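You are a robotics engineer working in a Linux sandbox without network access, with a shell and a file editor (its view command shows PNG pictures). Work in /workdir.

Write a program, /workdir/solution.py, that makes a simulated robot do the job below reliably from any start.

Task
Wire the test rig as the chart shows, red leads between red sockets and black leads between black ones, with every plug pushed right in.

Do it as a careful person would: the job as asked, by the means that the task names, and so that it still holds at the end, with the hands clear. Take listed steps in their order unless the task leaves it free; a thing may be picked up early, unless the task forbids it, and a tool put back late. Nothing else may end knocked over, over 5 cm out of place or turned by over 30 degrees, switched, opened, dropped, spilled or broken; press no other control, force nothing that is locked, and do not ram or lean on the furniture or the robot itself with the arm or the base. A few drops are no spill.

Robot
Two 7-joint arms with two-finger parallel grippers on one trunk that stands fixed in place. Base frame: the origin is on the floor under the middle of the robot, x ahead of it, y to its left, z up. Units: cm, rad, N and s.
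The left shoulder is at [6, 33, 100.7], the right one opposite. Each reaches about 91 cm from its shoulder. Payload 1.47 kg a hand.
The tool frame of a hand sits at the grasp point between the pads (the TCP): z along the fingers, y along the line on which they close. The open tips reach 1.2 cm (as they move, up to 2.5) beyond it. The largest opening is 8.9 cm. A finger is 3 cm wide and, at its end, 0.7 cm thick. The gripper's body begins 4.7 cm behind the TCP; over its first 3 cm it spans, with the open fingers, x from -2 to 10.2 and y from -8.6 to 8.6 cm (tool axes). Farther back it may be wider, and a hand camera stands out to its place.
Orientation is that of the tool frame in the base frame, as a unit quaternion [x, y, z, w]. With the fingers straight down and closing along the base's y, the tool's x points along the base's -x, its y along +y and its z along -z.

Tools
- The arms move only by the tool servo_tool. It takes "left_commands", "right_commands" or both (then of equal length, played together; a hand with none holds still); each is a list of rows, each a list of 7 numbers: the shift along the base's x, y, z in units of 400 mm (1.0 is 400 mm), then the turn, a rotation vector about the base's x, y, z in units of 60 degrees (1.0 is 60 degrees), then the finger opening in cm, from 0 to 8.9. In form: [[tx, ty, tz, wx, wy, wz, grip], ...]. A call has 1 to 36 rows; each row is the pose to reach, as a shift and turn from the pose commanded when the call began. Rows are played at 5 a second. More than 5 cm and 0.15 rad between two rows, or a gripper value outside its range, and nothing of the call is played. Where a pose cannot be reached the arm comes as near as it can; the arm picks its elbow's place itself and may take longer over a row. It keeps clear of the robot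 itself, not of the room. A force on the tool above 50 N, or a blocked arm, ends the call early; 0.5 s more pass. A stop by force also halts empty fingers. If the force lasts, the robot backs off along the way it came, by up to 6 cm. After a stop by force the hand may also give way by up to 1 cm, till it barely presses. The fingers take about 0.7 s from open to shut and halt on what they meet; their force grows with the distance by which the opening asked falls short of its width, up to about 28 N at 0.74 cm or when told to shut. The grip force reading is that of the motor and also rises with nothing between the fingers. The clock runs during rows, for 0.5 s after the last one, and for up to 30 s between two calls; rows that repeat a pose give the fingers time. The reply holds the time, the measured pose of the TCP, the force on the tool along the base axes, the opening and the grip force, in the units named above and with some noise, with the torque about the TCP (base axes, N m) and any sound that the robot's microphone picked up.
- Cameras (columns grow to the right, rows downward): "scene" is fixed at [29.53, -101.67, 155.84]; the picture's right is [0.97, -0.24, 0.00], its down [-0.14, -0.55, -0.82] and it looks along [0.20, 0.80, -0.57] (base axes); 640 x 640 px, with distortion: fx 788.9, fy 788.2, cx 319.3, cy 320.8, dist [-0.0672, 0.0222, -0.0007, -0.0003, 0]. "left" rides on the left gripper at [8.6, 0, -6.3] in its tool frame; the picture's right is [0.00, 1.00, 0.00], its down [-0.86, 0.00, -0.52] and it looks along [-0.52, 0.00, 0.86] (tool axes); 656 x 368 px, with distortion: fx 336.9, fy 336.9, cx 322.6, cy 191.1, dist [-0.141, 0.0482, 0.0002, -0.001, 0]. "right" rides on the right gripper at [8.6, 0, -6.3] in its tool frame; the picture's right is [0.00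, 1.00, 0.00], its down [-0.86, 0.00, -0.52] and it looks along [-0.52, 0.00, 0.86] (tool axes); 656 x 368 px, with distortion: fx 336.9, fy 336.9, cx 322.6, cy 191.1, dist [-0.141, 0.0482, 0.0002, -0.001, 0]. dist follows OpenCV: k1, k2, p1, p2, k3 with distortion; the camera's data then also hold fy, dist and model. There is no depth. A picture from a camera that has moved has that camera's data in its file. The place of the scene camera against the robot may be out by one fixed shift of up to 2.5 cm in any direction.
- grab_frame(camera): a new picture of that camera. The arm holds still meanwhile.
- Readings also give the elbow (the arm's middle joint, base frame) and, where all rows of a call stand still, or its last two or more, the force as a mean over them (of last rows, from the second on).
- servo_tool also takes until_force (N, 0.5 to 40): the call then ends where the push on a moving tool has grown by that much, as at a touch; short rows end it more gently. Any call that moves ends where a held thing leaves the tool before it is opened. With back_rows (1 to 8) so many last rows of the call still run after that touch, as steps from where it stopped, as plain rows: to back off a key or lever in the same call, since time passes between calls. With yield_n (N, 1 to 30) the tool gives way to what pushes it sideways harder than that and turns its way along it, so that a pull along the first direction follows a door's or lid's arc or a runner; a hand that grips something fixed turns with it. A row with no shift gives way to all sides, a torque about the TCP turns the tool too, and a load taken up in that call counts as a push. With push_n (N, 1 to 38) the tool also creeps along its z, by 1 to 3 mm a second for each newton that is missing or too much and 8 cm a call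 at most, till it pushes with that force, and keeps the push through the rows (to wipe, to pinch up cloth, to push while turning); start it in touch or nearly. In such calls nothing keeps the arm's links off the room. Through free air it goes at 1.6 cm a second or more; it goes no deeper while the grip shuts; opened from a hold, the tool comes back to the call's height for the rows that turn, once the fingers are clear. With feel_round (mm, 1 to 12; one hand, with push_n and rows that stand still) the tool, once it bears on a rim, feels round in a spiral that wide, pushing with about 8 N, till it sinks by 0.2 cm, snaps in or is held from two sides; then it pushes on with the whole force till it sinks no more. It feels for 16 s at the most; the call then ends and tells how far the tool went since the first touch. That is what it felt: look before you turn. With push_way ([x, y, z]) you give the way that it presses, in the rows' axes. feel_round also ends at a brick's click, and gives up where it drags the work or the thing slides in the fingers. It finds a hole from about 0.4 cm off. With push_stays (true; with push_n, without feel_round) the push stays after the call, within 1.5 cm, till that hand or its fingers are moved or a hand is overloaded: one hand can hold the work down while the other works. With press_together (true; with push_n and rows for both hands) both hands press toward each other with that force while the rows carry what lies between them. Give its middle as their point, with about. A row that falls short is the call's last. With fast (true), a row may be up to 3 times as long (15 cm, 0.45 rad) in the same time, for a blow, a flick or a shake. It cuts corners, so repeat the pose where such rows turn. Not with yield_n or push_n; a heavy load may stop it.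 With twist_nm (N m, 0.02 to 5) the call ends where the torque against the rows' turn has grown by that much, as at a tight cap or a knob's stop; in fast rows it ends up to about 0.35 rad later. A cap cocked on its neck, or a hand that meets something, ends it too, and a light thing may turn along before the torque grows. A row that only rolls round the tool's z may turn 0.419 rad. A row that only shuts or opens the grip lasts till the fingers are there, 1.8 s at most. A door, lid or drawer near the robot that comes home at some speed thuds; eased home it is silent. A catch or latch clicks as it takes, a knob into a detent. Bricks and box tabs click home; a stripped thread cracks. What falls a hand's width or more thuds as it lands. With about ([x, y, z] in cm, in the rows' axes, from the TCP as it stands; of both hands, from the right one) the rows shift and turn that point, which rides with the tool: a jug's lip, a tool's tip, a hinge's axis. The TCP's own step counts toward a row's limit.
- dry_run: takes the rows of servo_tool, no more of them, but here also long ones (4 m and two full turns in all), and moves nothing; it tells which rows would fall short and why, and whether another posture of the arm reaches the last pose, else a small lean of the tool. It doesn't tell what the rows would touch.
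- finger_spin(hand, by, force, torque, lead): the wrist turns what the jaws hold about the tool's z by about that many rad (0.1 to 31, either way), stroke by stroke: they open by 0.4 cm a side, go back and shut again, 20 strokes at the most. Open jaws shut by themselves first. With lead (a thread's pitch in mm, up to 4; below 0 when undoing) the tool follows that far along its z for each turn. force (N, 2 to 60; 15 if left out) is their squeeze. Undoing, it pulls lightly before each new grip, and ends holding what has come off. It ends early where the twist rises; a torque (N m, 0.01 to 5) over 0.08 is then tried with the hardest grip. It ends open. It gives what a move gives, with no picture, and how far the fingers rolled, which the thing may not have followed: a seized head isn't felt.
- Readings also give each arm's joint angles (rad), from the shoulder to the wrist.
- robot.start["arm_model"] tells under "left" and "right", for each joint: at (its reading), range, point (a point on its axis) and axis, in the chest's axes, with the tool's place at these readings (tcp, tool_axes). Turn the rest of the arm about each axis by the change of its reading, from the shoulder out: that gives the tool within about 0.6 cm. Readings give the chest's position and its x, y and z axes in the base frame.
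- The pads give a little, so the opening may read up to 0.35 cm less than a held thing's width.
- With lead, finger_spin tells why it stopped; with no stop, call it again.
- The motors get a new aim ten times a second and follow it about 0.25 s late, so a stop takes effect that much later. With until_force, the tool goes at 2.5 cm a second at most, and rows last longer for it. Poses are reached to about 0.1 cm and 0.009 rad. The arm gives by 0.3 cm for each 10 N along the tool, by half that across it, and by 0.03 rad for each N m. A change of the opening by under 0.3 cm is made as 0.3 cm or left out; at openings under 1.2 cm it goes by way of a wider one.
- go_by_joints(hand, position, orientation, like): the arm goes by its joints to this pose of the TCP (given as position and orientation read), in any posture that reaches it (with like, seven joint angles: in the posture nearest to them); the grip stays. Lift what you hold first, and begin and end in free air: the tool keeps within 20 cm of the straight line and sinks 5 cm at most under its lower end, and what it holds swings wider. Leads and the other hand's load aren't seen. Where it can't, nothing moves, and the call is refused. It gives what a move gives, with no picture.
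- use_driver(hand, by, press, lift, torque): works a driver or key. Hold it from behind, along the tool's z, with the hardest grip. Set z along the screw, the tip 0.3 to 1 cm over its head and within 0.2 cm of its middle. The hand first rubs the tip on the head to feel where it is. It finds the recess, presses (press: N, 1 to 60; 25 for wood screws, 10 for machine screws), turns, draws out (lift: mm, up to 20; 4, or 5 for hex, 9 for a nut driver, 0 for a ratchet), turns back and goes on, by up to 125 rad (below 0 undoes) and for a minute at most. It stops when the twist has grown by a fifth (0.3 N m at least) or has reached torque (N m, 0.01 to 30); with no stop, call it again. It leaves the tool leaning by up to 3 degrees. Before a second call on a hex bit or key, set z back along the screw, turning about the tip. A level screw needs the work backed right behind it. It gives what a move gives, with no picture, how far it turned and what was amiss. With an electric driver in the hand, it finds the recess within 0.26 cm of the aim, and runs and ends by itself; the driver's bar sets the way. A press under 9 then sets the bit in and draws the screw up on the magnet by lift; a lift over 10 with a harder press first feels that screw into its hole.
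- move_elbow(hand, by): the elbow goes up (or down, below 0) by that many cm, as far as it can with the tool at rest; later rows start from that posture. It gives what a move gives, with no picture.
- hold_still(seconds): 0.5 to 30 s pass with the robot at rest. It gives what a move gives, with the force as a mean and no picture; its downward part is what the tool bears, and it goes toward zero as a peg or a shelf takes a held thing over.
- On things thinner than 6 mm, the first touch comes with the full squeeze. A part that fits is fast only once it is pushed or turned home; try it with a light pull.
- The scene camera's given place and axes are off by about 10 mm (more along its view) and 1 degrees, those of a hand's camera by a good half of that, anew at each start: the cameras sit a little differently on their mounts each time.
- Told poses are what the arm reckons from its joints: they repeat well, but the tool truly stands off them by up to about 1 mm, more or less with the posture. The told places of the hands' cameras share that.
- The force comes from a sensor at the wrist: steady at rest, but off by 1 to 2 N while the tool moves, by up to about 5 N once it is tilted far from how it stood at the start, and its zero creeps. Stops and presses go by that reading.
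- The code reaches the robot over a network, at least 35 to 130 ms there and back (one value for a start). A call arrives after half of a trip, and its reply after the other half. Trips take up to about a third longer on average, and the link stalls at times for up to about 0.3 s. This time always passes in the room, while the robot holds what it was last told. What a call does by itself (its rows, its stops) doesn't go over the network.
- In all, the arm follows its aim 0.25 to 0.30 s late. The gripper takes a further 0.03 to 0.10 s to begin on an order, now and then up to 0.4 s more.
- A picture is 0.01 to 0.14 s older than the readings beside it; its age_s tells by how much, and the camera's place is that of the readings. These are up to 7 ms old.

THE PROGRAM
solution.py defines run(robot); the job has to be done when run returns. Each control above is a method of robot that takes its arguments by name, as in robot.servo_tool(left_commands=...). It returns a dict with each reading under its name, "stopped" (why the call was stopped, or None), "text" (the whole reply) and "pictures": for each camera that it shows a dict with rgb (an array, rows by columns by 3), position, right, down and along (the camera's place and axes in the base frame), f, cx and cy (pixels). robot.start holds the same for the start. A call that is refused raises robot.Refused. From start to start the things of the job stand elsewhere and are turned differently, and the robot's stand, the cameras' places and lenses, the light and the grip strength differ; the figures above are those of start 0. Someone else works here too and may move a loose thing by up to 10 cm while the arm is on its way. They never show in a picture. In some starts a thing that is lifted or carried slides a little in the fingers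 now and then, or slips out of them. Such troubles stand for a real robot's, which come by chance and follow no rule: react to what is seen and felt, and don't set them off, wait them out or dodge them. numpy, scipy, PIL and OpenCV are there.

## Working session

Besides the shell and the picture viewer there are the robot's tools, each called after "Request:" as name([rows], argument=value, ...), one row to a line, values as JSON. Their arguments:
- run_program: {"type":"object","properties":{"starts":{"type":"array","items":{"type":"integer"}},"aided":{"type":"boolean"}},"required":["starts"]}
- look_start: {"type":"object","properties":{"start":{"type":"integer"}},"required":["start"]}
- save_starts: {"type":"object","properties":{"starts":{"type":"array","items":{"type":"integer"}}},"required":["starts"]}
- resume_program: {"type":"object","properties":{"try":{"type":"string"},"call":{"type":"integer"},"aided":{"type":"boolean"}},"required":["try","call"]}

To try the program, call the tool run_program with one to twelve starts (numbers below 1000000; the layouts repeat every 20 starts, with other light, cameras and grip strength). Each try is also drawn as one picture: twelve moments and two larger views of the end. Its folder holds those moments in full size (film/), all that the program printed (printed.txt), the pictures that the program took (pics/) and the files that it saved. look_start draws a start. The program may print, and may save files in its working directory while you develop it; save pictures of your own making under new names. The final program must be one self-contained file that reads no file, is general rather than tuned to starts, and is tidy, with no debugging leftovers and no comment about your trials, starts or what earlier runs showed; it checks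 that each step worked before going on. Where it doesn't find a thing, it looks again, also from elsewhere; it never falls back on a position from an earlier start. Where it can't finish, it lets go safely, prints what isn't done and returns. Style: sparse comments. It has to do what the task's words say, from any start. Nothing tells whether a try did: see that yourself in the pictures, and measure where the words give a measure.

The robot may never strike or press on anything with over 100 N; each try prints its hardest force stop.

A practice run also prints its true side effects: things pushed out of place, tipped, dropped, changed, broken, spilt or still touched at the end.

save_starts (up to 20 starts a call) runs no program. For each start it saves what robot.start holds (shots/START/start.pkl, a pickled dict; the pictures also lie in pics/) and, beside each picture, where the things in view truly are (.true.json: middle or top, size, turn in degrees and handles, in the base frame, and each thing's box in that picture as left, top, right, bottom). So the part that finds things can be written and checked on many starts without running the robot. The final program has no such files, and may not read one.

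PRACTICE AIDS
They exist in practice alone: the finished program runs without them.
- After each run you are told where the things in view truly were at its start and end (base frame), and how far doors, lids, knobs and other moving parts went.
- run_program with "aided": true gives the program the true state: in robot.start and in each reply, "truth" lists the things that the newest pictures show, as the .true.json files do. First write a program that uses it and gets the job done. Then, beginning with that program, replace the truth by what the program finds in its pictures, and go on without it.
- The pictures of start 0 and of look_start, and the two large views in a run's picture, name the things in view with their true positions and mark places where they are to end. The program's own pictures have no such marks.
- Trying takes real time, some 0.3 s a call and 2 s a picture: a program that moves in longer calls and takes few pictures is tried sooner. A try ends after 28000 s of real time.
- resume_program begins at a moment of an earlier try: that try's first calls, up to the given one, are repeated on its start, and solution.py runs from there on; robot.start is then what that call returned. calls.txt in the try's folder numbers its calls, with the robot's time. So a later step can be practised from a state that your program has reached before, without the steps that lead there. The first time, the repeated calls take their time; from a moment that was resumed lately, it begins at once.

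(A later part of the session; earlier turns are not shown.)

```bash
cd /workdir; cat src/70_plan.py
```

```text
# ---------------------------------------------------------------- planning

LOOK_HEIGHT, SHOULDER_ROOM = 11.0, 0.4
REACH = BARREL_L / 2 + PIN_L
WIDTHS = {"barrel": (1.05, 1.45), "ends": (2.2, 3.1), "cord": (0.1, 0.8)}


class Grasp:
    """A pinch on a plug's barrel, its ends or its cord. `centre` and `axis` of what is held are in the tool frame.

    `slack` is how far short of its pose the hand may stop and still take hold; `skew` is how far the closing
    fingers will turn the plug on the bench.
    """

    def __init__(self, kind, centre, axis, p, R, retreat, opening, slack):
        self.kind, self.p, self.R, self.retreat, self.opening, self.slack = kind, p, R, retreat, opening, slack
        self.centre, self.axis = (centre - p) @ R, axis @ R
        self.cost, self.trail, self.skew = 0.0, 0.0, 0.0

    @property
    def tip(self):
        return self.centre + REACH * self.axis

    def holds(self, width):
        return WIDTHS[self.kind][0] < width < WIDTHS[self.kind][1]

    def follow(self, plug):
        """Go along with the plug to its newly measured place."""
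        change = turn(np.cross(self.R @ self.axis, turn(self.skew * UP) @ plug.axis))
        self.R, self.retreat = change @ self.R, change @ self.retreat
        self.p = plug.centre - self.R @ self.centre

    def settle(self, pose):
        """The fingers have closed at this pose and drawn the thing between them."""
        centre = self.p + self.R @ self.centre
        self.p, self.R = pose
        self.centre = (centre - self.p) @ self.R * [1, 0, 1]

    def way_back(self):
        return [(self.p + length * self.retreat, self.R) for length in (5, LOOK_HEIGHT)]

    def contact(self):
        """The length of the barrel that lies between the pads."""
        line = self.centre + np.linspace(-0.5, 0.5, 28)[:, None] * BARREL_L * self.axis
        return BARREL_L * np.mean((np.abs(line[:, 0]) < FINGER_HALF) & (line[:, 2] < FINGER_TIP - 0.03))

    def tip_room(self, world):
        """How much farther the fingertips could go before they touch the bench or a unit."""
        tips = self.p + np.array([[x, side * (self.opening / 2 + y), FINGER_TIP] for x in (-1.5, 0, 1.5)
                                  for side in (-1, 1) for y in (0, 0.7)]) @ self.R.T
        depths = np.arange(-0.3, 1.0, 0.03)
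        tips = tips - depths[:, None, None] * self.retreat
        free = np.minimum(world.bench_distance(tips), world.rig_distance(tips)).min(1) > 0
        return depths[-1 if free.all() else free.argmin()]

    def over(self, place, yaw, height):
        """The tool pose that has the pin upright, its tip `height` over a place."""
        R = frame(-UP, heading(yaw)) @ frame(self.axis, UP).T
        return place + height * UP - R @ self.tip, R

    def sighting(self, place, yaw, height):
        """The pose with the pin upright and its tip `height` up the camera's line of sight to a place."""
        p, R = self.over(place, yaw, 0)
        ray = R @ (self.tip - CAMERA_PLACE)
        return p + ray * height / ray[2], R

    def hover(self, socket, yaw):
        """The pose that shows the hole between the pin's tip and the picture's lower edge."""
        _, down, along = (self.tip - CAMERA_PLACE) @ CAMERA_AXES
        return self.sighting(socket + np.clip(18 * (0.49 - down / along), 0.8, 1.6) * heading(yaw), yaw, 3.0)

    def depth(self, pose, hole):
        return hole[2] - (pose[0] + pose[1] @ self.tip)[2]

    def lying(self, place, yaw):
        """The tool pose that has the held thing level at a place, with the hand over it."""
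        R = frame(heading(yaw), -UP) @ frame(self.axis, UP).T
        return place - R @ self.centre, R


def way_in(axis, roll):
    return turn(axis * roll) @ frame(axis, 1e-3 * AHEAD - UP)[:, 0]


def side_grasp(kind, centre, axis, roll, lean, opening, depth):
    """The hand leans toward the cord, the fingers just short of the barrel's shoulder and `depth` past its axis."""
    inward = way_in(axis, roll)
    R = frame(np.cos(lean) * inward + np.sin(lean) * axis, -axis)
    along = BARREL_L / 2 - SHOULDER_ROOM - FINGER_TIP * np.sin(lean) - FINGER_HALF * np.cos(lean)
    inset = depth - FINGER_TIP * np.cos(lean) - FINGER_HALF * np.sin(lean)
    p = centre + along * axis + inset * inward
    return Grasp(kind, centre, axis, p, R, -inward, opening, max(depth - 0.12, 0.2))


def end_grasp(plug, roll, side, offset):
    """The fingertips rest on the pin and the sleeve; this needs no room beside the plug."""
    inward = way_in(plug.axis, roll)
    R = frame(inward, side * np.cross(plug.axis, inward))
    p = plug.centre - (FINGER_TIP + SLEEVE_R) * inward + offset * R[:, 0]
    return Grasp("ends", plug.centre, plug.axis, p, R, -inward, 4.2, 0.25)


def hand_distance(points, opening):
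    """From points in the tool frame to the hand."""
    folded = np.concatenate([points[..., :1], np.abs(points[..., 1:2]) - opening / 2, points[..., 2:]], -1)
    balls = hand_balls(opening)
    balls = balls[balls[:, 2] < -1]
    return np.min([box_distance(folded, (-FINGER_HALF, 0, -0.8), (FINGER_HALF, 0.7, FINGER_TIP)),
                   box_distance(folded, (-0.7, 0, -1.8), (0.7, 1.35, 1.8)),
                   (norm(points[..., None, :] - balls[:, :3]) - balls[:, 3]).min(-1)], 0)


def lowest_finger(pose):
    corners = np.array([[x, 0, z] for x in (-FINGER_HALF, FINGER_HALF) for z in (-0.8, FINGER_TIP)])
    return (pose[0] + corners @ pose[1].T)[:, 2].min()


def hand_room(world, poses, opening):
    """The least room between the hand and fixed things, but for that under the fingertips."""
    balls = hand_balls(opening)
    centres = np.array([p + balls[:, :3] @ R.T for p, R in poses])
    surfaces = np.minimum(world.rig_distance(centres), world.bench_distance(centres)) + 0.6 * (balls[:, 2] > 1.5)
    return (np.minimum(surfaces, world.upright_distance(centres)) - balls[:, 3]).min()


def clutter_near(plug, plugs, bench, spot, reach=18):
    """Rows of (x, y, z, radius, harm) for the plugs and cords round a spot on a plug or its cord."""
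    rows = [np.zeros((0, 5))]
    for other in plugs:
        if other is not plug or norm(spot - plug.centre) > 3:
            line = other.centre + np.outer([-2, -0.8, -0.4, 0, 0.4, 0.8, 1.8, 2.4, 2.8], other.axis)
            rows.append(np.c_[line, [0.3] + [BARREL_R] * 5 + [PIN_R] * 3, [3] + [12] * 5 + [3] * 3])
        if other.cord is not None and len(other.cord) > 1:
            cord = np.r_[other.cord, 0.5 * (other.cord[1:] + other.cord[:-1])]
            if other is plug or other.mate is plug:
                cord = cord[norm(cord - spot) > 2.8]
            low = np.abs(cord[:, 2] - bench) < 0.7
            cord[low, 2] = bench + 0.2
            rows.append(np.c_[cord, np.full(len(cord), 0.2), np.where(low, 2.5, 1.2)])
    rows = np.concatenate(rows)
    return rows[norm(rows[:, :3] - spot) < reach]


def risk(world, grasp, clutter, failed):
    """What a grasp costs for the things near it and for failures at like poses; infinite if there is no room."""
    way = grasp.p + np.arange(0, 8, 1.3)[:, None] * grasp.retreat
    room = hand_room(world, [(p, grasp.R) for p in way], grasp.opening)
    if room < 0.15 or grasp.tip_room(world) < 0.03:
        return np.inf
    cost = 2.5 * max(0, 0.6 - room)
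    cost += sum(2.0 / (1 + (norm(grasp.p - p) + 6 * norm(turn_between(R, grasp.R))) ** 2) for p, R in failed)
    if len(clutter):
        local, margin = (clutter[:, :3] - way[:, None]) @ grasp.R, 0.1 + 1.3 * clutter[:, 3]
        half = grasp.opening / 2
        touched = (margin - hand_distance(local, grasp.opening).min(0)) / 0.4
        caged = (margin - box_distance(local[0], (-1.5, -half, -4.7), (1.5, half, FINGER_TIP))) / 0.4
        cost += max((clutter[:, 4] * np.clip(touched, 0, 1)).max(),
                    (np.maximum(clutter[:, 4], 3.5) * np.clip(caged, 0, 1)).max())
    return cost


def rolls_about(axis, lying):
    if lying:
        return np.array([0, 0.08, -0.08, 0.14, -0.14, 0.19, -0.19, 0.26, -0.26])
    return np.arange(-5, 7) * np.pi / 6 if abs(axis[2]) > 0.5 else np.arange(-4, 5) * 0.3


def cheapest(grasps):
    return sorted((grasp for grasp in grasps if np.isfinite(grasp.cost)), key=lambda grasp: grasp.cost)


def barrel_grasps(world, plug, plugs, failed, least_contact=1.0, leans=(0.18, 0.09, 0.02, 0.28, 0.4)):
    """Ways to take a plug by its barrel, the cheapest first."""
    clutter = clutter_near(plug, plugs, world.bench, plug.tail)
    lying = abs(plug.centre[2] - world.bench) < 1.3
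    styles = [(4 * abs(lean - 0.18) + (2.0 if lying else 0.2) * abs(roll) + 4 * abs(skew), roll, lean, skew)
              for roll, lean in itertools.product(rolls_about(plug.axis, lying), leans)
              for skew in ((0, 0.35, -0.35) if lying and abs(roll) < 0.1 else (0,))]
    options = []
    for base, roll, lean, skew in sorted(styles):
        if options and base > options[0].cost + (0.0 if skew else 1.0):
            continue
        found, axis = [], turn(skew * UP) @ plug.axis
        for opening, depth in itertools.product((3.0, 2.4, 1.9), (0.8, 0.57, 0.45, 0.33, 0.22)):
            grasp = side_grasp("barrel", plug.centre, axis, roll, lean, opening + 2 * abs(skew), depth)
            grasp.skew, contact = skew, grasp.contact()
            grasp.cost = base + 0.4 * (3 - opening) + 1.2 * max(0, 2 - contact) + 2.5 * max(0, 0.57 - depth)
            if contact >= least_contact and all(other.cost > grasp.cost for other in found):
                grasp.cost += risk(world, grasp, clutter, failed)
                found.append(grasp)
        options = cheapest(options + cheapest(found)[:1])
    return options


def end_grasps(world, plug, plugs, failed):
    if abs(plug.axis[2]) > 0.3:
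        return []
    clutter = clutter_near(plug, plugs, world.bench, plug.tail)
    options = []
    for roll, side, offset in itertools.product(np.arange(-4, 5) * 0.12, (1, -1), (0, 0.5, -0.5, 0.9, -0.9, 1.2, -1.2)):
        grasp = end_grasp(plug, roll, side, offset)
        grasp.cost = 0.7 + 0.8 * abs(roll) + 0.7 * offset ** 2 + risk(world, grasp, clutter, failed)
        options.append(grasp)
    return cheapest(options)


def cord_grasps(world, plug, plugs, failed):
    """Ways to pinch the cord that leads from a plug, near its loose end."""
    options = []
    for i in range(3, 0 if plug.cord is None else len(plug.cord) - 2, 2):
        trail = CORD_LENGTH - i * CORD_STEP if plug.port else i * CORD_STEP
        if not 3 < trail < 26:
            continue
        spot, axis = plug.cord[i].copy(), unit(plug.cord[i + 2] - plug.cord[i - 2]) * (1 if plug.port else -1)
        lying = abs(spot[2] - world.bench) < 0.8
        if lying:
            spot[2], axis = world.bench + 0.2, unit(axis * [1, 1, 0])
        clutter = clutter_near(plug, plugs, world.bench, spot)
        found = []
        for roll, sense in itertools.product([0] if lying else rolls_about(axis, False), (1, -1)):
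            grasp = side_grasp("cord", spot, sense * axis, roll, 0, 2.0 if lying else 3.0, 0.14 if lying else 1.0)
            grasp.trail, grasp.axis = trail, sense * grasp.axis
            grasp.cost = 0.8 + 0.15 * trail + 1.5 * (1 - grasp.retreat[2]) + risk(world, grasp, clutter, failed)
            found.append(grasp)
        options += cheapest(found)[:2]
    return cheapest(options)


def carry_route(world, grasp, socket, yaw, swing, front):
    """Waypoints from the grasp to over a socket. They come from the front, which keeps the cord off the rig."""
    hover, R = grasp.hover(socket, yaw)
    high = socket[2] + (7 if grasp.p[0] < min(world.row, socket[0]) - 4 else 13)
    pin = grasp.R @ grasp.axis
    lifted = grasp.p + 3 * (-pin if pin[2] < -0.7 else grasp.retreat)
    raised, before = (np.r_[p[:2], max(high, lifted[2])] for p in (lifted, socket - front * heading(yaw)))
    route = [(lifted, grasp.R), (raised, grasp.R)]
    if swing:
        route.append((0.6 * raised + 0.4 * before, turn(swing * UP) @ grasp.R))
    return route + [(before, turn(0.4 * turn_between(R, route[-1][1])) @ R), (hover + 1.5 * UP, R), (hover, R)]


def way_out(pose, yaw):
    """Waypoints off a seated plug: back, then fingers down so that no cord stays on them, then up."""
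    p, R = pose
    back = p - 2.6 * heading(yaw) + 0.3 * UP
    dipped = turn(0.7 * np.cross(UP, heading(yaw))) @ R
    drawn = back + FINGER_TIP * (R - dipped)[:, 2] - 3.5 * heading(yaw) + 1.5 * UP
    return [(back, R), (drawn, dipped), (drawn - 3 * heading(yaw) + 12 * UP, dipped)]


def strokes(world, grasp, key, yaw, angle):
    """Tool positions (start, end) that draw the pin's tip across a socket and on, as far as there is room."""
    box = world.unit_of(key)
    for way in angle + np.pi * np.array([0, 1, -0.5, 0.5]):
        line = []
        for length in np.arange(-0.8, 4.5, 0.25):
            pose = grasp.over(world.sockets[key] + length * heading(box.yaw + way), yaw, 0)
            if length * np.cos(way) < 3 and hand_room(world, [pose], 2 * BARREL_R) > 0.1:
                line.append(pose[0])
            elif length > -0.7:
                break
        if len(line) > 11:
            yield line[0], line[-1]


Way = namedtuple("Way", "cost yaw route finish")


def ways_to_socket(world, grasp, key):
    """Ways to carry a held plug to a socket (route), put it in and leave it (finish), the cheapest first."""
    socket, ways = world.sockets[key], []
    for offset in (0, 0.25, -0.25, 0.42, -0.42, 0.6, -0.6, 0.8, -0.8, 1.05):
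        yaw = world.unit_of(key).yaw + offset
        seated = grasp.over(socket, yaw, -PIN_L)
        finish = [seated] + way_out(seated, yaw)
        room = hand_room(world, interpolate([grasp.hover(socket, yaw)] + finish[:3], 0.7), RELEASE)
        for swing, front in itertools.product((0, 1.5, -1.5), (13, 6)) if room > 0.1 else ():
            angle = norm(turn_between(turn(swing * UP) @ grasp.R, seated[1]))
            if angle < 2.6 and not (swing and angle > norm(turn_between(grasp.R, seated[1])) - 0.5):
                cost = 1.5 * offset ** 2 + 0.3 * abs(swing) + 3 * max(0, 0.35 - room) + 0.1 * (13 - front)
                ways.append(Way(cost, yaw, carry_route(world, grasp, socket, yaw, swing, front), finish))
    return sorted(ways, key=lambda way: way.cost)


def way_up(grasp):
    return Way(0, 0, [(grasp.p + 2 * grasp.retreat, grasp.R), (grasp.p + 3 * grasp.retreat + 5 * UP, grasp.R)], [])


def way_to_front(world, grasp, y):
    """The way that takes the middle of a finished lead over the plugs and down before the rig."""
    high = max(grasp.p[2] + 1, max(socket[2] for socket in world.sockets.values()) + 6.5)
    along = grasp.R @ grasp.axis
    yaw = np.arctan2(along[1], 0.5 * along[0])
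    places = np.array([[world.row - 9, y, high - 1.5], [world.row - 12, y, world.bench + 4]])
    return Way(0, 0, [(np.r_[grasp.p[:2], high], grasp.R)] + [grasp.lying(place, yaw) for place in places], [])


def ways_to_bench(world, grasp, pose, clutter, anchor, aim):
    """Waypoints from a pose to where the held thing lies on open bench, the best first.

    `anchor` is the lead's seated plug, if it has one; `aim` is the place along the bench to head for, if any.
    """
    p, R = pose
    here, ways = p + R @ grasp.centre, []
    lying = here[2] < world.bench + 3 and here[0] > world.front - 4 and world.rig_distance(here) > 0.5
    high = p[2] + 1.5 if lying else max(p[2] + 2, world.bench + 15 + 0.3 * grasp.trail)
    places = here[1] + np.array([0, 4, -4, 9, -9]) if aim is None else aim + np.array([0, 3, -3, 7, -7, 12, -12])
    for back, y, yaw in itertools.product((8, 10, 12.5, 15, 18), places, np.arange(12) * np.pi / 6):
        place = np.array([world.row - back, min(y, world.wall - 12), world.bench + BARREL_R])
        goal, turned = grasp.lying(place, yaw)
        body = place + np.outer([-1.5, 0, 1.5], heading(yaw))
        cost = (np.where(clutter[:, 4:] < 3, 3.0, 4.2) - norm(clutter[:, None, :3] - body)).max(initial=0)
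        cost += 0.2 * lying * max(0, (here - place) @ R @ grasp.axis)
        cost += 0.6 * max(0, 7.5 + 0.6 * grasp.trail - world.rig_distance(place))
        cost += 0.5 * max(0, 30 - place[0]) + 0.6 * (1 - np.sin(yaw)) * (grasp.kind == "barrel")
        cost += 0.08 * norm(place - here) + (0 if aim is None else 0.2 * abs(y - aim))
        cost += (0.5 if grasp.kind == "barrel" else 1.5) * norm(turn_between(R, turned))
        cost += 2 * lying * (norm(place - here) + 5 * norm(turn_between(R, turned)) < 3)
        if anchor is not None:
            cost += 2 * max(0, norm(place - 2.5 * heading(yaw) - anchor.tail) - CORD_LENGTH + grasp.trail + 7)
        lifted = p + (high - p[2]) * (grasp.retreat if lying else UP)
        crossing = (np.r_[goal[:2], max(high, goal[2] + 1)], turned)
        if lying and world.rig_distance(np.linspace(here, place, 8)).min() < min(3, world.rig_distance(here) - 0.3):
            continue
        ways.append((cost, [(lifted, R), crossing, (goal + UP, turned)]))
    return [route for _, route in sorted(ways, key=lambda way: way[0])]


Snag = namedtuple("Snag", "spot leg vanishes foot way")


def find_snag(world, plug):
    """Where a plug's cord meets the foot of a unit, how long the leg up to there is, and the line to draw it out along.

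    A level pull drags the unit along; a steep one, away from its middle, takes its weight off the cord.
    """
    cord = np.zeros((0, 3)) if plug.cord is None else plug.cord
    gaps = world.rig_distance(cord)
    near = np.flatnonzero((gaps < 1.3) & (cord[:, 2] < world.bench + 1.5))
    if not len(near):
        return None
    vanishes = gaps[-7:].min() < 1.3 and len(cord) * CORD_STEP < CORD_LENGTH - 6
    index = near[-1] if vanishes else near[gaps[near].argmin()]
    box = min(world.units, key=lambda box: box.distance(cord[index]))
    y = (cord[index] - box.middle) @ box.axes[:, 1]
    corner = min(box.low[1], box.high[1], key=lambda side: abs(side - y))
    if abs(corner - y) < 4:
        y = corner
    elif vanishes:
        y += 12 * np.sign((cord[index] - plug.tail) @ box.axes[:, 1])
    foot = np.clip([-np.inf, y, -np.inf], box.low, box.high)
    outward = box.axes @ unit((2 * foot - box.low - box.high) * [1, 1, 0])
    return Snag(cord[index], index * CORD_STEP, vanishes, box.middle + box.axes @ foot, unit(UP + 0.4 * outward))


def snag_to_draw(world, plug):
    """The plug's snag, unless it is on the longer leg: a pull on that would jam the other plug against the unit."""
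    snag, mate = find_snag(world, plug), plug.mate
    if snag is None or (mate is not None and mate.port):
        return snag
    other = mate and find_snag(world, mate)
    return snag if snag.leg <= min(CORD_LENGTH / 2, other.leg if other else np.inf) else None


def simulate(arm, starts, paths):
    """A cost for each start posture and tool path; infinite where the arm can't follow."""
    length = max(map(len, paths))
    padded = [path + path[-1:] * (length - len(path)) for path in paths]
    positions = np.array([[p for p, _ in path] for path in padded]).swapaxes(0, 1)
    rotations = np.array([[R for _, R in path] for path in padded]).swapaxes(0, 1)
    Q, ok = arm.kin.follow(np.array(starts), positions, rotations)
    margin = arm.kin.margin(Q).min(0)
    cost = np.full(len(paths), np.inf)
    ok &= margin > 0.06
    if ok.any():
        links, hand, cords = (room.min(0) for room in arm.clearance(Q[:, ok], planning=True))
        travel = np.abs(np.diff(Q[:, ok], axis=0)).sum((0, 2))
        crossing = np.abs(positions[:, ok, 1] - arm.kin.shoulder[1]).max(0) - 45
        strain = (4 * np.maximum(0.45 - margin[ok], 0) + 10 * np.maximum(0.18 - margin[ok], 0)
                  + 0.5 * np.maximum(4 - links, 0) + 0.4 * np.clip(0.5 - cords, 0, 3)
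                  + 0.06 * travel + 0.15 * np.maximum(crossing, 0))
        cost[ok] = np.where((links > 0.5) & (hand > 0), strain, np.inf)
    return cost


Plan = namedtuple("Plan", "cost arm posture grasp")


def best_plan(arms, grasps, ways_of):
    """The best arm, posture and grasp; arms are (arm, cost), and ways_of(grasp) lists the ways on."""
    best = Plan(np.inf, None, None, None)
    for grasp in grasps:
        look, ways = (grasp.p + LOOK_HEIGHT * grasp.retreat, grasp.R), None
        for arm, extra in arms:
            base = grasp.cost + extra
            if best.cost < base + 1.2 or norm(grasp.p - arm.kin.shoulder) > 92:
                continue
            ways = ways_of(grasp) if ways is None else ways
            postures = arm.postures(*look, planning=True)[:10]
            for first in range(0, len(ways) if len(postures) else 0, 8):
                some = [way for way in ways[first:first + 8] if base + way.cost + 1.2 < best.cost]
                if not some:
                    break
                paths = [interpolate([look, (grasp.p, grasp.R)] + way.route + way.finish, 5.0, 0.2) for way in some]
                cost = simulate(arm, np.repeat(postures, len(some), 0), paths * len(postures))
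                cost += base + np.tile([way.cost for way in some], len(postures))
                if cost.min() < best.cost:
                    best = Plan(cost.min(), arm, postures[cost.argmin() // len(some)], grasp)
    return best if best.arm else None
```

```bash
cd /workdir; cat src/80_job.py
```

```text
# ---------------------------------------------------------------- the job

MAX_SETBACKS = 28


class Job:
    def __init__(self, robot):
        self.robot, self.readings, self.heard_snap = robot, dict(robot.start), False
        self.world = World()
        self.arms = {hand: Arm(self, hand) for hand in HANDS}
        self.left, self.right = self.arms["left"], self.arms["right"]
        self.left.other, self.right.other = self.right, self.left
        # Until the wall has been seen, only the room that the left arm already takes is known to be free.
        self.world.wall = float(max((self.left.kin.balls(self.left.q, WIDE)[0, :, 1] + BALL_RADII).max(), 47.0))
        self.leads = {colour: Leads(colour, self.world) for colour in COLOURS}
        self.setbacks = {task: 0 for task in itertools.product(CHART[::-1], COLOURS)}
        self.busy, self.task, self.focus = self.left, next(iter(self.setbacks)), 0.0
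        self.failed, self.doubts, self.searches, self.shifts = [], [], 0, 0
        self.hole = self.blocked = None

    def call(self, name, **arguments):
        reply = getattr(self.robot, name)(**arguments)
        self.readings.update(reply)
        self.heard_snap |= any(line.startswith("heard") and "snap" in line for line in reply["text"].splitlines())
        return reply

    def use(self, arm):
        arm.other.park()
        self.busy = arm
        return arm

    def arm_choices(self):
        return sorted(((arm, 0.4 * (arm is not self.busy) + arm.mishaps) for arm in self.arms.values()),
                      key=lambda choice: choice[1])

    def plugs(self):
        return [plug for leads in self.leads.values() for plug in leads.loose + list(leads.seated.values())]

    def middle(self, link):
        return np.mean([self.world.sockets[key][1] for key in itertools.product(link, COLOURS)])

    # ------------------------------------------------------------ looking

    def look_round(self, y, variant=0, arm=None):
        """Four pictures of the sockets and the bench before them, round one place along the row."""
        world = self.world
        dx, dy = ((0, 0), (4, -11), (-4, 11), (-9, 0), (9, 0), (0, -24), (0, 24))[variant % 7]
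        y = min(y + dy, world.wall - 27)
        if arm is None:
            arm = self.busy if abs(y - self.busy.kin.shoulder[1]) < 42 else self.busy.other
        self.use(arm).set_grip(WIDE)
        side = 1 if arm.pose[0][1] > y else -1
        views = [arm.look_from([world.row + dx - back, y + side * aside, world.bench + 37],
                               [world.row + dx - aim, y + side * aside * 0.7, world.bench])
                 for back, aim, aside in ((20, 10, 9), (4, 11, 9), (4, 11, -9), (20, 12, -9))]
        return [view for view in views if view is not None]

    def find_sockets(self):
        """Find the sockets and calibrate both hand cameras on them; returns the pictures taken."""
        world, top = self.world, self.world.bench + 6.7
        views = [View(self.robot.start["pictures"][hand], arm.mount, hand, arm.grip) for hand, arm in self.arms.items()]
        first = [view.at_height(pixels, top)[0, 0] for view in views for pixels in find_pairs(view, top)]
        if first:
            world.row = float(np.median(first))
        for arm in self.arms.values():
            arm.move(np.r_[arm.pose[0][:2], max(arm.pose[0][2], top + 26)], grip=WIDE)
        for variant in range(6):
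            views += self.look_round(-16, variant, self.right) + self.look_round(22, variant, self.left)
            pairs = match_pairs(views, top)
            if len(pairs) == len(PORTS):
                break
            world.row = float(np.median([places[0, 0] for places, _ in pairs])) if pairs else 45.0 + 7 * variant
            views = views[-8:] if len(pairs) > len(PORTS) else views
        else:
            raise Trouble(f"{len(pairs)} socket pairs were found instead of {len(PORTS)}.")
        sockets, sightings = {}, []
        for port, (places, seen) in zip(PORTS, pairs):
            for k, colour in enumerate(COLOURS):
                sockets[port, colour] = places[k]
                sightings += [(view, (port, colour), pixels[k]) for view, pixels in seen]
        adjust(sockets, sightings, {hand: arm.mount for hand, arm in self.arms.items()})
        for view in views:
            view.place(view.mount)
        world.set_rig(sockets, views)
        return views

    def survey(self):
        world, views = self.world, self.find_sockets()
        amplifier = world.units[0]
        world.wall = max(world.wall, amplifier.middle[1] + amplifier.high[1])
        wall = find_wall(views, world)
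        if wall is None:
            view = self.left.look_from([world.row - 14, world.wall - 18, world.bench + 37],
                                       [world.row - 14, world.wall - 5, world.bench])
            wall = view and find_wall([view], world)
        if wall is not None:
            world.wall = wall - 0.5
        dev("survey", self, wall)
        self.take_in(views)

    def take_in(self, views):
        if len(views) < 2:
            return
        self.world.track(views, self.world.units)
        for view in views:
            add_maps(view, self.world)
        for leads in self.leads.values():
            leads.update(views)
        cords = [plug.cord for plug in self.plugs() if plug.port and plug.cord is not None]
        self.world.arches = np.concatenate([np.zeros((0, 3))] + cords)
        for red, black in itertools.product(*(self.leads[colour].free_leads() for colour in COLOURS)):
            if red[0].cord is not None and black[0].cord is not None:
                votes = lies_over(views, self.world, red[0].cord, black[0].cord)
                if votes:
                    top, bottom = (red, black) if votes > 0 else (black, red)
                    for plug in top + bottom:
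                        plug.under = (plug.under - set(bottom)) | (set(top) if plug in bottom else set())
        dev("seen", self, views)

    # ------------------------------------------------------------ handling a plug

    def look_closer(self, arm, plug, grasp):
        """Check from close by that the plug is still there, and refine its place."""
        views = [arm.look()]
        if arm.move(grasp.p + 3.5 * grasp.retreat, grasp.R, until_force=4):
            raise Trouble("something is in the way over a plug")
        views.append(arm.look())
        for view in views:
            add_maps(view, self.world)
        near = fit_plug(views, self.world, plug.colour, plug.centre, plug.axis, 0.4)
        dev("near", plug, near)
        found_twice = any(norm(plug.centre - spot) < 0.5 for spot in self.doubts) and plug.score > 0.7
        if near is not None and plug.refine(near, views[1].p, self.world.bench):
            grasp.follow(plug)
        elif not (found_twice or (near is None and grasp.kind == "ends")):
            self.doubts.append(plug.centre)
            self.leads[plug.colour].forget(plug)
            raise Trouble("a plug is no longer where it was seen")

    def close_on(self, arm, grasp):
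        room = min(grasp.tip_room(self.world), 0.45 if grasp.kind == "ends" else 1.0)
        feel = room < 0.7 and grasp.retreat[2] > 0.8
        way = interpolate([arm.pose] + [(grasp.p + gap * grasp.retreat, grasp.R) for gap in (2.2, 0.9)])
        way += interpolate([way[-1], (grasp.p - (room + 0.35) * feel * grasp.retreat, grasp.R)], 0.25)
        touched = arm.play(way, until_force=3)
        short = (arm.pose[0] - grasp.p) @ grasp.retreat
        dev("touch", touched, short, room, feel)
        if touched and short > grasp.slack:
            raise Trouble("the fingers met something on their way to a plug")
        if touched or feel:
            arm.move(arm.pose[0] + (0.08 if touched else 0.2) * grasp.retreat)
        arm.set_grip(0)
        if not grasp.holds(arm.width):
            raise Trouble(f"the fingers closed to {arm.width:.1f} cm, which is not the width of the {grasp.kind}")
        grasp.settle(arm.pose)
        arm.force_at_grasp = arm.force

    def take(self, plug, plan):
        arm, grasp = self.use(plan.arm), plan.grasp
        arm.set_grip(grasp.opening)
        if not arm.take_posture(plan.posture):
            arm.mishaps += 0.5
            arm.bad_postures.append(plan.posture)
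            raise Trouble("the arm found no way to a plug")
        standing = grasp.kind != "cord" and self.world.socket_under(plug) is not None
        try:
            if grasp.kind != "cord" and not standing:
                self.look_closer(arm, plug, grasp)
            self.close_on(arm, grasp)
        except Trouble:
            self.failed.append((grasp.p, grasp.R))
            self.let_go(arm, grasp)
            raise
        if standing:
            arm.move(arm.pose[0] + 2 * UP, step=0.4, until_force=14)

    def let_go(self, arm, grasp):
        arm.set_grip(grasp.opening)
        p, R = arm.pose
        if p[2] < self.world.bench + 12:
            arm.move(p + 5 * unit(UP - 2 * R[:, 2]), until_force=5)

    def draw_out(self, arm, grasp, plug):
        """If the held plug was held back by a cord that is caught under a unit, pull that cord free."""
        snag, held = snag_to_draw(self.world, plug), arm.pose[1] @ grasp.centre
        dev("snag", snag, arm.force_at_stop - arm.force_at_grasp)
        if snag is None or grasp.kind == "cord" or not grasp.holds(arm.width):
            return
        back, pulls = snag.spot - arm.pose[0] - held, [np.inf]
        if (arm.force_at_stop - arm.force_at_grasp) @ unit(back) < 1.5:
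            return
        plug.cord = None
        for length in np.arange(max(norm(back), 13), CORD_LENGTH, 3):
            place = snag.foot + length * snag.way
            line = interpolate([arm.pose, (place - held, arm.pose[1])], 1.0)
            if plug.mate is not None and plug.mate.port and norm(place - plug.mate.tail) > CORD_LENGTH - 3:
                break
            if arm.end_of(line) is None or arm.play(line, until_force=12):
                break
            pulls.append(norm(arm.force - arm.force_at_grasp))
            dev("drawn", length, pulls[-1])
            if pulls[-1] > 17 or (len(pulls) > 3 and max(pulls[-2:]) < 2.5):
                break

    def carry(self, arm, grasp, plug, waypoints, force=5.0):
        stopped = arm.feel_through(waypoints, force)
        if stopped:
            self.draw_out(arm, grasp, plug)
        return stopped

    def route_to_bench(self, arm, grasp, plug, aim):
        others = [other for other in self.plugs() if other not in (plug, plug.mate)]
        if plug.mate is not None:
            others.append(Plug(plug.colour, plug.mate.centre, plug.mate.axis))
            others[-1].cord = None if plug.mate.cord is None else plug.mate.cord[:18]
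        clutter = clutter_near(plug, others, self.world.bench, arm.pose[0], 45)
        anchor = next((end for end in (plug, plug.mate) if end is not None and end.port), None)
        routes = ways_to_bench(self.world, grasp, arm.pose, clutter, anchor, aim)[:120]
        safe = (route for route in routes if arm.end_of(interpolate([arm.pose] + route), 0.1) is not None)
        return next((route for route in itertools.islice(safe, 6) if arm.can_follow(route)), None)

    def lay_down(self, arm, grasp, plug, aim=None, way_back=()):
        """Put what the hand holds down on open bench, going as far along `way_back` as that needs."""
        for waypoint in [None, *way_back]:
            if waypoint is not None:
                arm.feel_through([waypoint], 6)
            if arm.width < 0.1:
                break
            route = self.route_to_bench(arm, grasp, plug, aim)
            dev("lay", route and route[-1][0])
            if route is not None and not self.carry(arm, grasp, plug, route, 6):
                break
        if arm.width > 0.1:
            p, R = arm.pose
            drop = min((p + R @ grasp.centre)[2] - PIN_R, lowest_finger((p, R)) - 0.15) - self.world.bench
            way = interpolate([(p, R), (p - drop * UP, R)], 0.25)
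            while len(way) > 1 and arm.end_of(way, -1) is None:
                way.pop()
            arm.play(way, until_force=3)
            if grasp.kind != "cord":
                plug.centre, plug.axis = arm.pose[0] + arm.pose[1] @ grasp.centre, arm.pose[1] @ grasp.axis
        self.let_go(arm, grasp)

    def hover(self, arm, grasp, key, yaw):
        if arm.feel_through([grasp.hover(self.world.sockets[key], yaw)]):
            raise Trouble("the hand met something over a socket")

    def line_up(self, arm, grasp, key, yaw, least_clarity):
        """Measure the held plug and the hole in one picture; returns whether the hole is in sight."""
        for _ in range(4):
            if not grasp.holds(arm.width):
                raise Trouble("a plug slipped out of the fingers")
            view, before, socket = arm.look(), grasp.tip, self.world.sockets[key]
            centre, axis, clear = fit_held(view, arm.pose, grasp.centre, grasp.axis)
            tilt = np.arccos(min(1.0, axis @ grasp.axis))
            hole, plain = find_hole(view, socket)
            dev("held", centre - grasp.centre, axis, tilt, clear, hole - socket, plain)
            if clear.sum() < least_clarity + 2 * tilt:
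                centre, axis, tilt = grasp.centre, grasp.axis, 0.0
            grasp.centre, grasp.axis = centre, axis
            moved = plain < 0.75 and self.world.track([view], [self.world.unit_of(key)])
            if plain >= 0.75 or moved:
                self.hole = self.world.sockets[key] if moved else hole
            if norm(grasp.tip - before) < 0.25 and tilt < 0.1 and not moved:
                return plain >= 0.75
            way = interpolate([arm.pose, grasp.hover(self.hole, yaw), grasp.over(self.hole, yaw, -PIN_L)])
            if tilt >= 0.1 and not (-0.1 < axis[2] < 0.55 and arm.end_of(way, -0.5) is not None):
                raise Trouble("a plug has turned too far in the fingers")
            self.hover(arm, grasp, key, yaw)
        raise Trouble("the plug does not stay still in the fingers")

    def regrip(self, arm, grasp, depth):
        """Take a fresh hold, well clear of the top, of a plug that stands part way in its socket."""
        arm.set_grip(RELEASE)
        p, R = arm.pose
        self.hole = np.r_[(p + R @ grasp.tip)[:2], self.hole[2]]
        centre = self.hole + (REACH - min(depth, PIN_L - 0.3)) * UP
        arm.move(p + max(0.2, self.hole[2] + 1.0 - lowest_finger(arm.pose)) * UP)
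        arm.set_grip(0)
        p, R = arm.pose
        grasp.centre, grasp.axis = (centre - p) @ R * [1, 0, 1], unit(-UP @ R * [1, 0, 1])
        if not grasp.holds(arm.width):
            raise Trouble("the fingers missed a plug that stands in its socket")

    def push_home(self, arm, grasp, hole, yaw):
        """Lower the pin into the hole and push; returns how deep it went, and whether it snapped in."""
        # Coming down the line of sight makes up for the one thing that the picture can't tell.
        way = interpolate([arm.pose, grasp.sighting(hole, yaw, 2.0), grasp.sighting(hole, yaw, 0.7)], 1.0)
        way += interpolate([way[-1], grasp.sighting(hole, yaw, 0.05), grasp.over(hole, yaw, -PIN_L - 0.4)], 0.2)
        self.heard_snap = False
        arm.play(way, until_force=4)
        dev("first", arm.pose[0] - grasp.over(hole, yaw, 0)[0])
        if grasp.depth(arm.pose, hole) > -0.6:
            arm.play([arm.pose] * 8, push_n=22, push_way=(-UP).tolist(), feel_round=5,
                     about=(arm.pose[1] @ grasp.tip + PIN_L / 2 * UP).tolist())
        dev("pushed", arm, grasp.depth(arm.pose, hole), self.heard_snap)
        return grasp.depth(arm.pose, hole), self.heard_snap

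    def sweep(self, arm, grasp, key, yaw, angle):
        """Brush cords off a socket with the tip of the pin; one under the barrel keeps the plug from going home."""
        floor, R = np.inf, arm.pose[1]
        for start, end in strokes(self.world, grasp, key, yaw, angle):
            if not arm.feel_through([(start + 2 * UP, R), (start + 0.7 * UP, R)], 4):
                arm.move(start - 0.5 * UP, step=0.15, until_force=2.5)
                floor = min(floor, arm.pose[0][2])
                line = [(np.r_[p[:2], floor], R) for p in (start + 0.6 * unit(end - start), end)]
                arm.play(interpolate([arm.pose] + line, 0.45), until_force=3)
                dev("stroke", end - start, floor - start[2], norm(arm.pose[0] - start))
                # Rising from the stroke's end could hook a cord that the fingers have slid under.
                arm.move(np.r_[start[:2], floor + 0.3], step=1.0, until_force=6)
            arm.feel_through([(start + 2 * UP, R)])

    def cords_over(self, key, reach):
        """The plugs of finished leads whose cords pass within reach of a socket."""
        return [plug for leads in self.leads.values() for plug in leads.seated.values()
                if plug not in leads.open_ends() and plug.cord is not None
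                and (norm((plug.cord - self.world.sockets[key]) * [1, 1, 0.5]) < reach).any()]

    def insert(self, arm, grasp, key, yaw):
        self.hole, covered, angles = self.world.sockets[key], self.cords_over(key, 1.0), itertools.cycle((0, 0.8, -0.5))
        for least_clarity in (1.25, 0.9, 1.25, 0.9):
            if covered:
                self.line_up(arm, grasp, key, yaw, least_clarity)
                self.sweep(arm, grasp, key, yaw, next(angles))
                self.hover(arm, grasp, key, yaw)
            in_sight = self.line_up(arm, grasp, key, yaw, least_clarity)
            depth, snapped = self.push_home(arm, grasp, self.hole, yaw)
            if depth > 0.7 and snapped:
                return
            self.blocked, covered = key, depth > 0.7 or not in_sight
            if depth > 0.7:
                self.regrip(arm, grasp, depth)
            else:
                self.hole = self.world.sockets[key]
            arm.move(arm.pose[0] + (2 + np.clip(depth, -1, PIN_L)) * UP, step=0.5, until_force=14)
            self.hover(arm, grasp, key, yaw)
        raise Trouble("a plug did not go home")

    def choose_way(self, arm, grasp, key):
        """The best way on from where the arm now stands that its controller, too, can follow."""
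        ways = ways_to_socket(self.world, grasp, key)
        if ways:
            paths = [interpolate([arm.pose] + way.route + way.finish, 5.0, 0.2) for way in ways]
            cost = simulate(arm, [arm.q] * len(ways), paths) + [way.cost for way in ways]
            for i in np.argsort(cost)[:8]:
                dev("way", cost[i], ways[i].yaw, len(ways[i].route))
                if np.isfinite(cost[i]) and arm.can_follow(ways[i].route + ways[i].finish[:2]):
                    return ways[i]
        return None

    def plug_in(self, plug, port, plan):
        arm, grasp, key = plan.arm, plan.grasp, (port, plug.colour)
        dev("plan", plug, port, plan)
        self.take(plug, plan)
        way, way_back = self.choose_way(arm, grasp, key), []
        try:
            if way is None:
                arm.bad_postures.append(plan.posture)
                raise Trouble("the arm has no way from a plug to its socket")
            for waypoint in way.route:
                stopped = self.carry(arm, grasp, plug, [waypoint])
                if stopped:
                    arm.mishaps += 0.5
                    raise Trouble(f"a plug could not be carried to its socket ({stopped})")
                way_back.insert(0, waypoint)
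            self.insert(arm, grasp, key, way.yaw)
        except Trouble:
            self.failed.append((grasp.p, grasp.R))
            self.lay_down(arm, grasp, plug, self.handy_place(port), way_back or grasp.way_back())
            raise
        self.leads[plug.colour].seat(plug, port)
        arm.set_grip(RELEASE)
        arm.feel_through(way_out(arm.pose, way.yaw), 4)
        self.failed, self.searches, self.shifts, self.blocked = [], 0, 0, None
        for arm in self.arms.values():
            arm.mishaps, arm.bad_postures = 0, []

    def handy_place(self, port):
        """Where along the bench a plug for this port is best laid; near the shoulders, only the middle is handy."""
        socket = self.world.sockets[port, "red"]
        return socket[1] * (0.4 if socket[0] < 56 else 0.7)

    # ------------------------------------------------------------ the order of work

    def grasps_of(self, plug, least_contact=1.0):
        return barrel_grasps(self.world, plug, self.plugs(), self.failed, least_contact)

    def plan_insertion(self, plug, port):
        grasps = self.grasps_of(plug)[:4]
        for lean in (0.28, 0.4):
            grasps += barrel_grasps(self.world, plug, self.plugs(), self.failed, 0.9, [lean])[:1]
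        return best_plan(self.arm_choices(), cheapest(grasps),
                         lambda grasp: ways_to_socket(self.world, grasp, (port, plug.colour)))

    def plan_shift(self, plug):
        """How to draw a plug into the open by any hold; of a seated plug, its lead's loose end."""
        near = (self.world, plug, self.plugs(), self.failed)
        grasps = cord_grasps(*near)[:4]
        if not plug.port:
            grasps += self.grasps_of(plug, 0.6)[:2] + end_grasps(*near)[:6]
            if plug.mate is not None and plug.mate.port:
                grasps += cord_grasps(self.world, plug.mate, *near[2:])[:2]
        return best_plan(self.arm_choices(), cheapest(grasps), lambda grasp: [way_up(grasp)])

    def shift(self, plug, plan, aim=None):
        dev("shift", plug, plan)
        self.shifts += 1
        self.take(plug, plan)
        self.lay_down(plan.arm, plan.grasp, plug, aim, plan.grasp.way_back())
        if plan.grasp.kind == "cord":
            self.leads[plug.colour].forget(plug.mate if plug.port else plug)

    def uncover(self, key):
        """Lay a finished lead that lies over a socket to the front; False if there is none that can be taken."""
        owners, ways = {}, {}
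        for plug in self.cords_over(key, 3.0):
            for grasp in cord_grasps(self.world, plug, self.plugs(), self.failed):
                if grasp.trail > 15:
                    owners[grasp] = plug
                    ways[grasp] = way_to_front(self.world, grasp, self.middle((plug.port, PARTNER[plug.port])))
        plan = best_plan(self.arm_choices(), cheapest(ways)[:8], lambda grasp: [ways[grasp]])
        if plan is None:
            return False
        dev("shift", owners[plan.grasp], plan)
        self.take(owners[plan.grasp], plan)
        plan.arm.move(plan.arm.pose[0] + 0.6 * UP, until_force=8)
        plan.arm.feel_through(ways[plan.grasp].route, 3.5)
        self.let_go(plan.arm, plan.grasp)
        return True

    def advance(self, choices):
        """Take the best of (cost, link, plug, port): put the plug in, or first move it to where it can be taken."""
        best, shift_plans = (np.inf,), {}
        for cost, link, plug, port in sorted(choices, key=lambda choice: choice[0]):
            if best[0] < cost + 1.5:
                break
            plan = self.plan_insertion(plug, port)
            dev("option", cost, plug, port, plan)
            if plan is not None and cost + plan.cost < best[0]:
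                best = (cost + plan.cost, link, plug, port, plan, False)
            strain = 6.5 if plan is None else plan.cost - plan.grasp.cost
            cost += 1.3 + 1.5 * min(self.shifts, 2) + min(strain, 6.5)
            if cost < best[0] and plug not in shift_plans:
                plan = shift_plans[plug] = self.plan_shift(plug)
                if plan is not None and cost + plan.grasp.cost < best[0]:
                    best = (cost + plan.grasp.cost, link, plug, port, plan, True)
        if len(best) == 1:
            self.doubts += [plug.centre for plug in shift_plans]
            raise Missing("no way was found to take a plug")
        _, link, plug, port, plan, shift_first = best
        self.task, self.focus = (link, plug.colour), 0.5 * (plug.centre[1] + self.middle(link))
        if shift_first:
            out_of_reach = plan.grasp.kind == "barrel" and self.world.rig_distance(plug.centre) > 3
            aim = self.handy_place(port) if out_of_reach or self.shifts else None
            self.focus = plug.centre[1] - 4 if aim is None else 0.5 * (aim + plug.centre[1])
            self.setbacks[self.task] += 0.5
            self.shift(plug, plan, aim)
        else:
            self.plug_in(plug, port, plan)

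    def finish_lead(self, link, end):
        self.task, self.focus = (link, end.colour), self.middle(link) + 4
        if end.mate is not None and (end.surety > 0.7 or self.searches > 2):
            self.advance([(0, link, end.mate, PARTNER[end.port])])
            return
        plan = self.plan_shift(end) if self.searches and self.searches % 2 == 0 else None
        if plan is None:
            raise Missing(f"the other end of a {end.colour} lead was not found")
        self.searches += 1
        self.setbacks[self.task] += 1
        self.shift(end, plan)

    def beginnings(self, leads):
        """Ways to begin a lead of one colour, as (cost, link, plug, port)."""
        world = self.world
        links = [link for link in CHART if not any(port in leads.seated for port in link)]
        groups = leads.free_leads()

        def doubt(group):
            return 4 * (len(group) == 1) + sum(8 * max(0, 0.8 - plug.score)
                                               + sum(norm(plug.centre - spot) < 1.5 for spot in self.doubts)
                                               for plug in group)

        def misfit(link, group):
            return (np.mean([plug.centre[1] for plug in group]) - self.middle(link) - 10) ** 2 + 1000 * doubt(group)

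        count = min(len(links), len(groups))
        matches = min((list(zip(some, others)) for some in itertools.combinations(links, count)
                       for others in itertools.permutations(groups, count)),
                      key=lambda match: sum(misfit(*pair) for pair in match))
        for link, group in matches:
            setbacks = self.setbacks[link, leads.colour]
            gaps = [float(world.rig_distance(plug.centre)) for plug in group]
            covered = any(top.port is None for plug in group for top in plug.under)
            # From right to left, the finished leads hang clear of the plugs that are still to be taken.
            cost = 2.5 * CHART[::-1].index(link) + 4 * covered + 0.08 * min(*gaps, 15) + 0.3 * setbacks + doubt(group)
            # Close to the shoulder, a hand reaches OUT only from the right, so the red plug has to go in first.
            if "OUT" in link and leads.colour == "black" and "OUT" not in self.leads["red"].seated:
                cost += 3 + 4 * (world.sockets["OUT", "red"][0] < 56)
            caught = [snag is not None and snag.vanishes for snag in (snag_to_draw(world, plug) for plug in group)]
            for plug, gap, short in zip(group, gaps, caught) if setbacks < MAX_SETBACKS else ():
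                later = 0.5 * (gap > min(gaps)) + 8 * (any(caught) and not short)
                if plug.mate is not None:
                    # The cord will draw the second plug toward the rig.
                    drawn = Plug(plug.colour, plug.mate.centre + 2.5 * AHEAD, plug.mate.axis)
                    later += min([3.2] + [grasp.cost for grasp in barrel_grasps(world, drawn, [], [])])
                yield cost + later, link, plug, link[1]
                yield cost + later + 1.2, link, plug, link[0]

    def undone(self):
        return [(link, colour) for link, colour in self.setbacks
                if not all(port in self.leads[colour].seated for port in link)]

    def to_do(self):
        return [task for task in self.undone() if self.setbacks[task] < MAX_SETBACKS]

    def step(self):
        key, self.blocked = self.blocked, None
        if key is not None and self.uncover(key):
            return
        for link, colour in self.to_do():
            for port in link:
                if port in self.leads[colour].seated:
                    self.finish_lead(link, self.leads[colour].seated[port])
                    return
        self.task = self.to_do()[0]
        self.focus = self.middle(self.task[0]) + 6
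        choices = [choice for leads in self.leads.values() for choice in self.beginnings(leads)]
        if not choices:
            raise Missing("no free lead was found")
        self.advance(choices)

    def withdraw(self):
        for arm in (self.busy, self.busy.other):
            arm.set_grip(max(arm.grip, RELEASE))
            arm.get_clear()
            arm.park()

    def work(self):
        self.survey()
        while self.to_do():
            variant = 0
            try:
                self.step()
            except Trouble as trouble:
                print(f"{'-'.join(self.task[0])}, {self.task[1]}: {trouble}")
                self.setbacks[self.task] += 1
                if isinstance(trouble, Missing):
                    self.searches += 1
                    variant = self.searches - 1
            self.busy.get_clear()
            self.take_in(self.look_round(self.focus, variant))
            if not self.to_do():
                for link in CHART[::2]:
                    self.take_in(self.look_round(self.middle(link)))


def run(robot):
    job = Job(robot)
    try:
        job.work()
    except (Trouble, robot.Refused) as trouble:
        print(trouble)
    finally:
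        job.withdraw()
    for link, colour in job.undone():
        print(f"Not done: the {colour} lead from {link[0]} to {link[1]}.")
```

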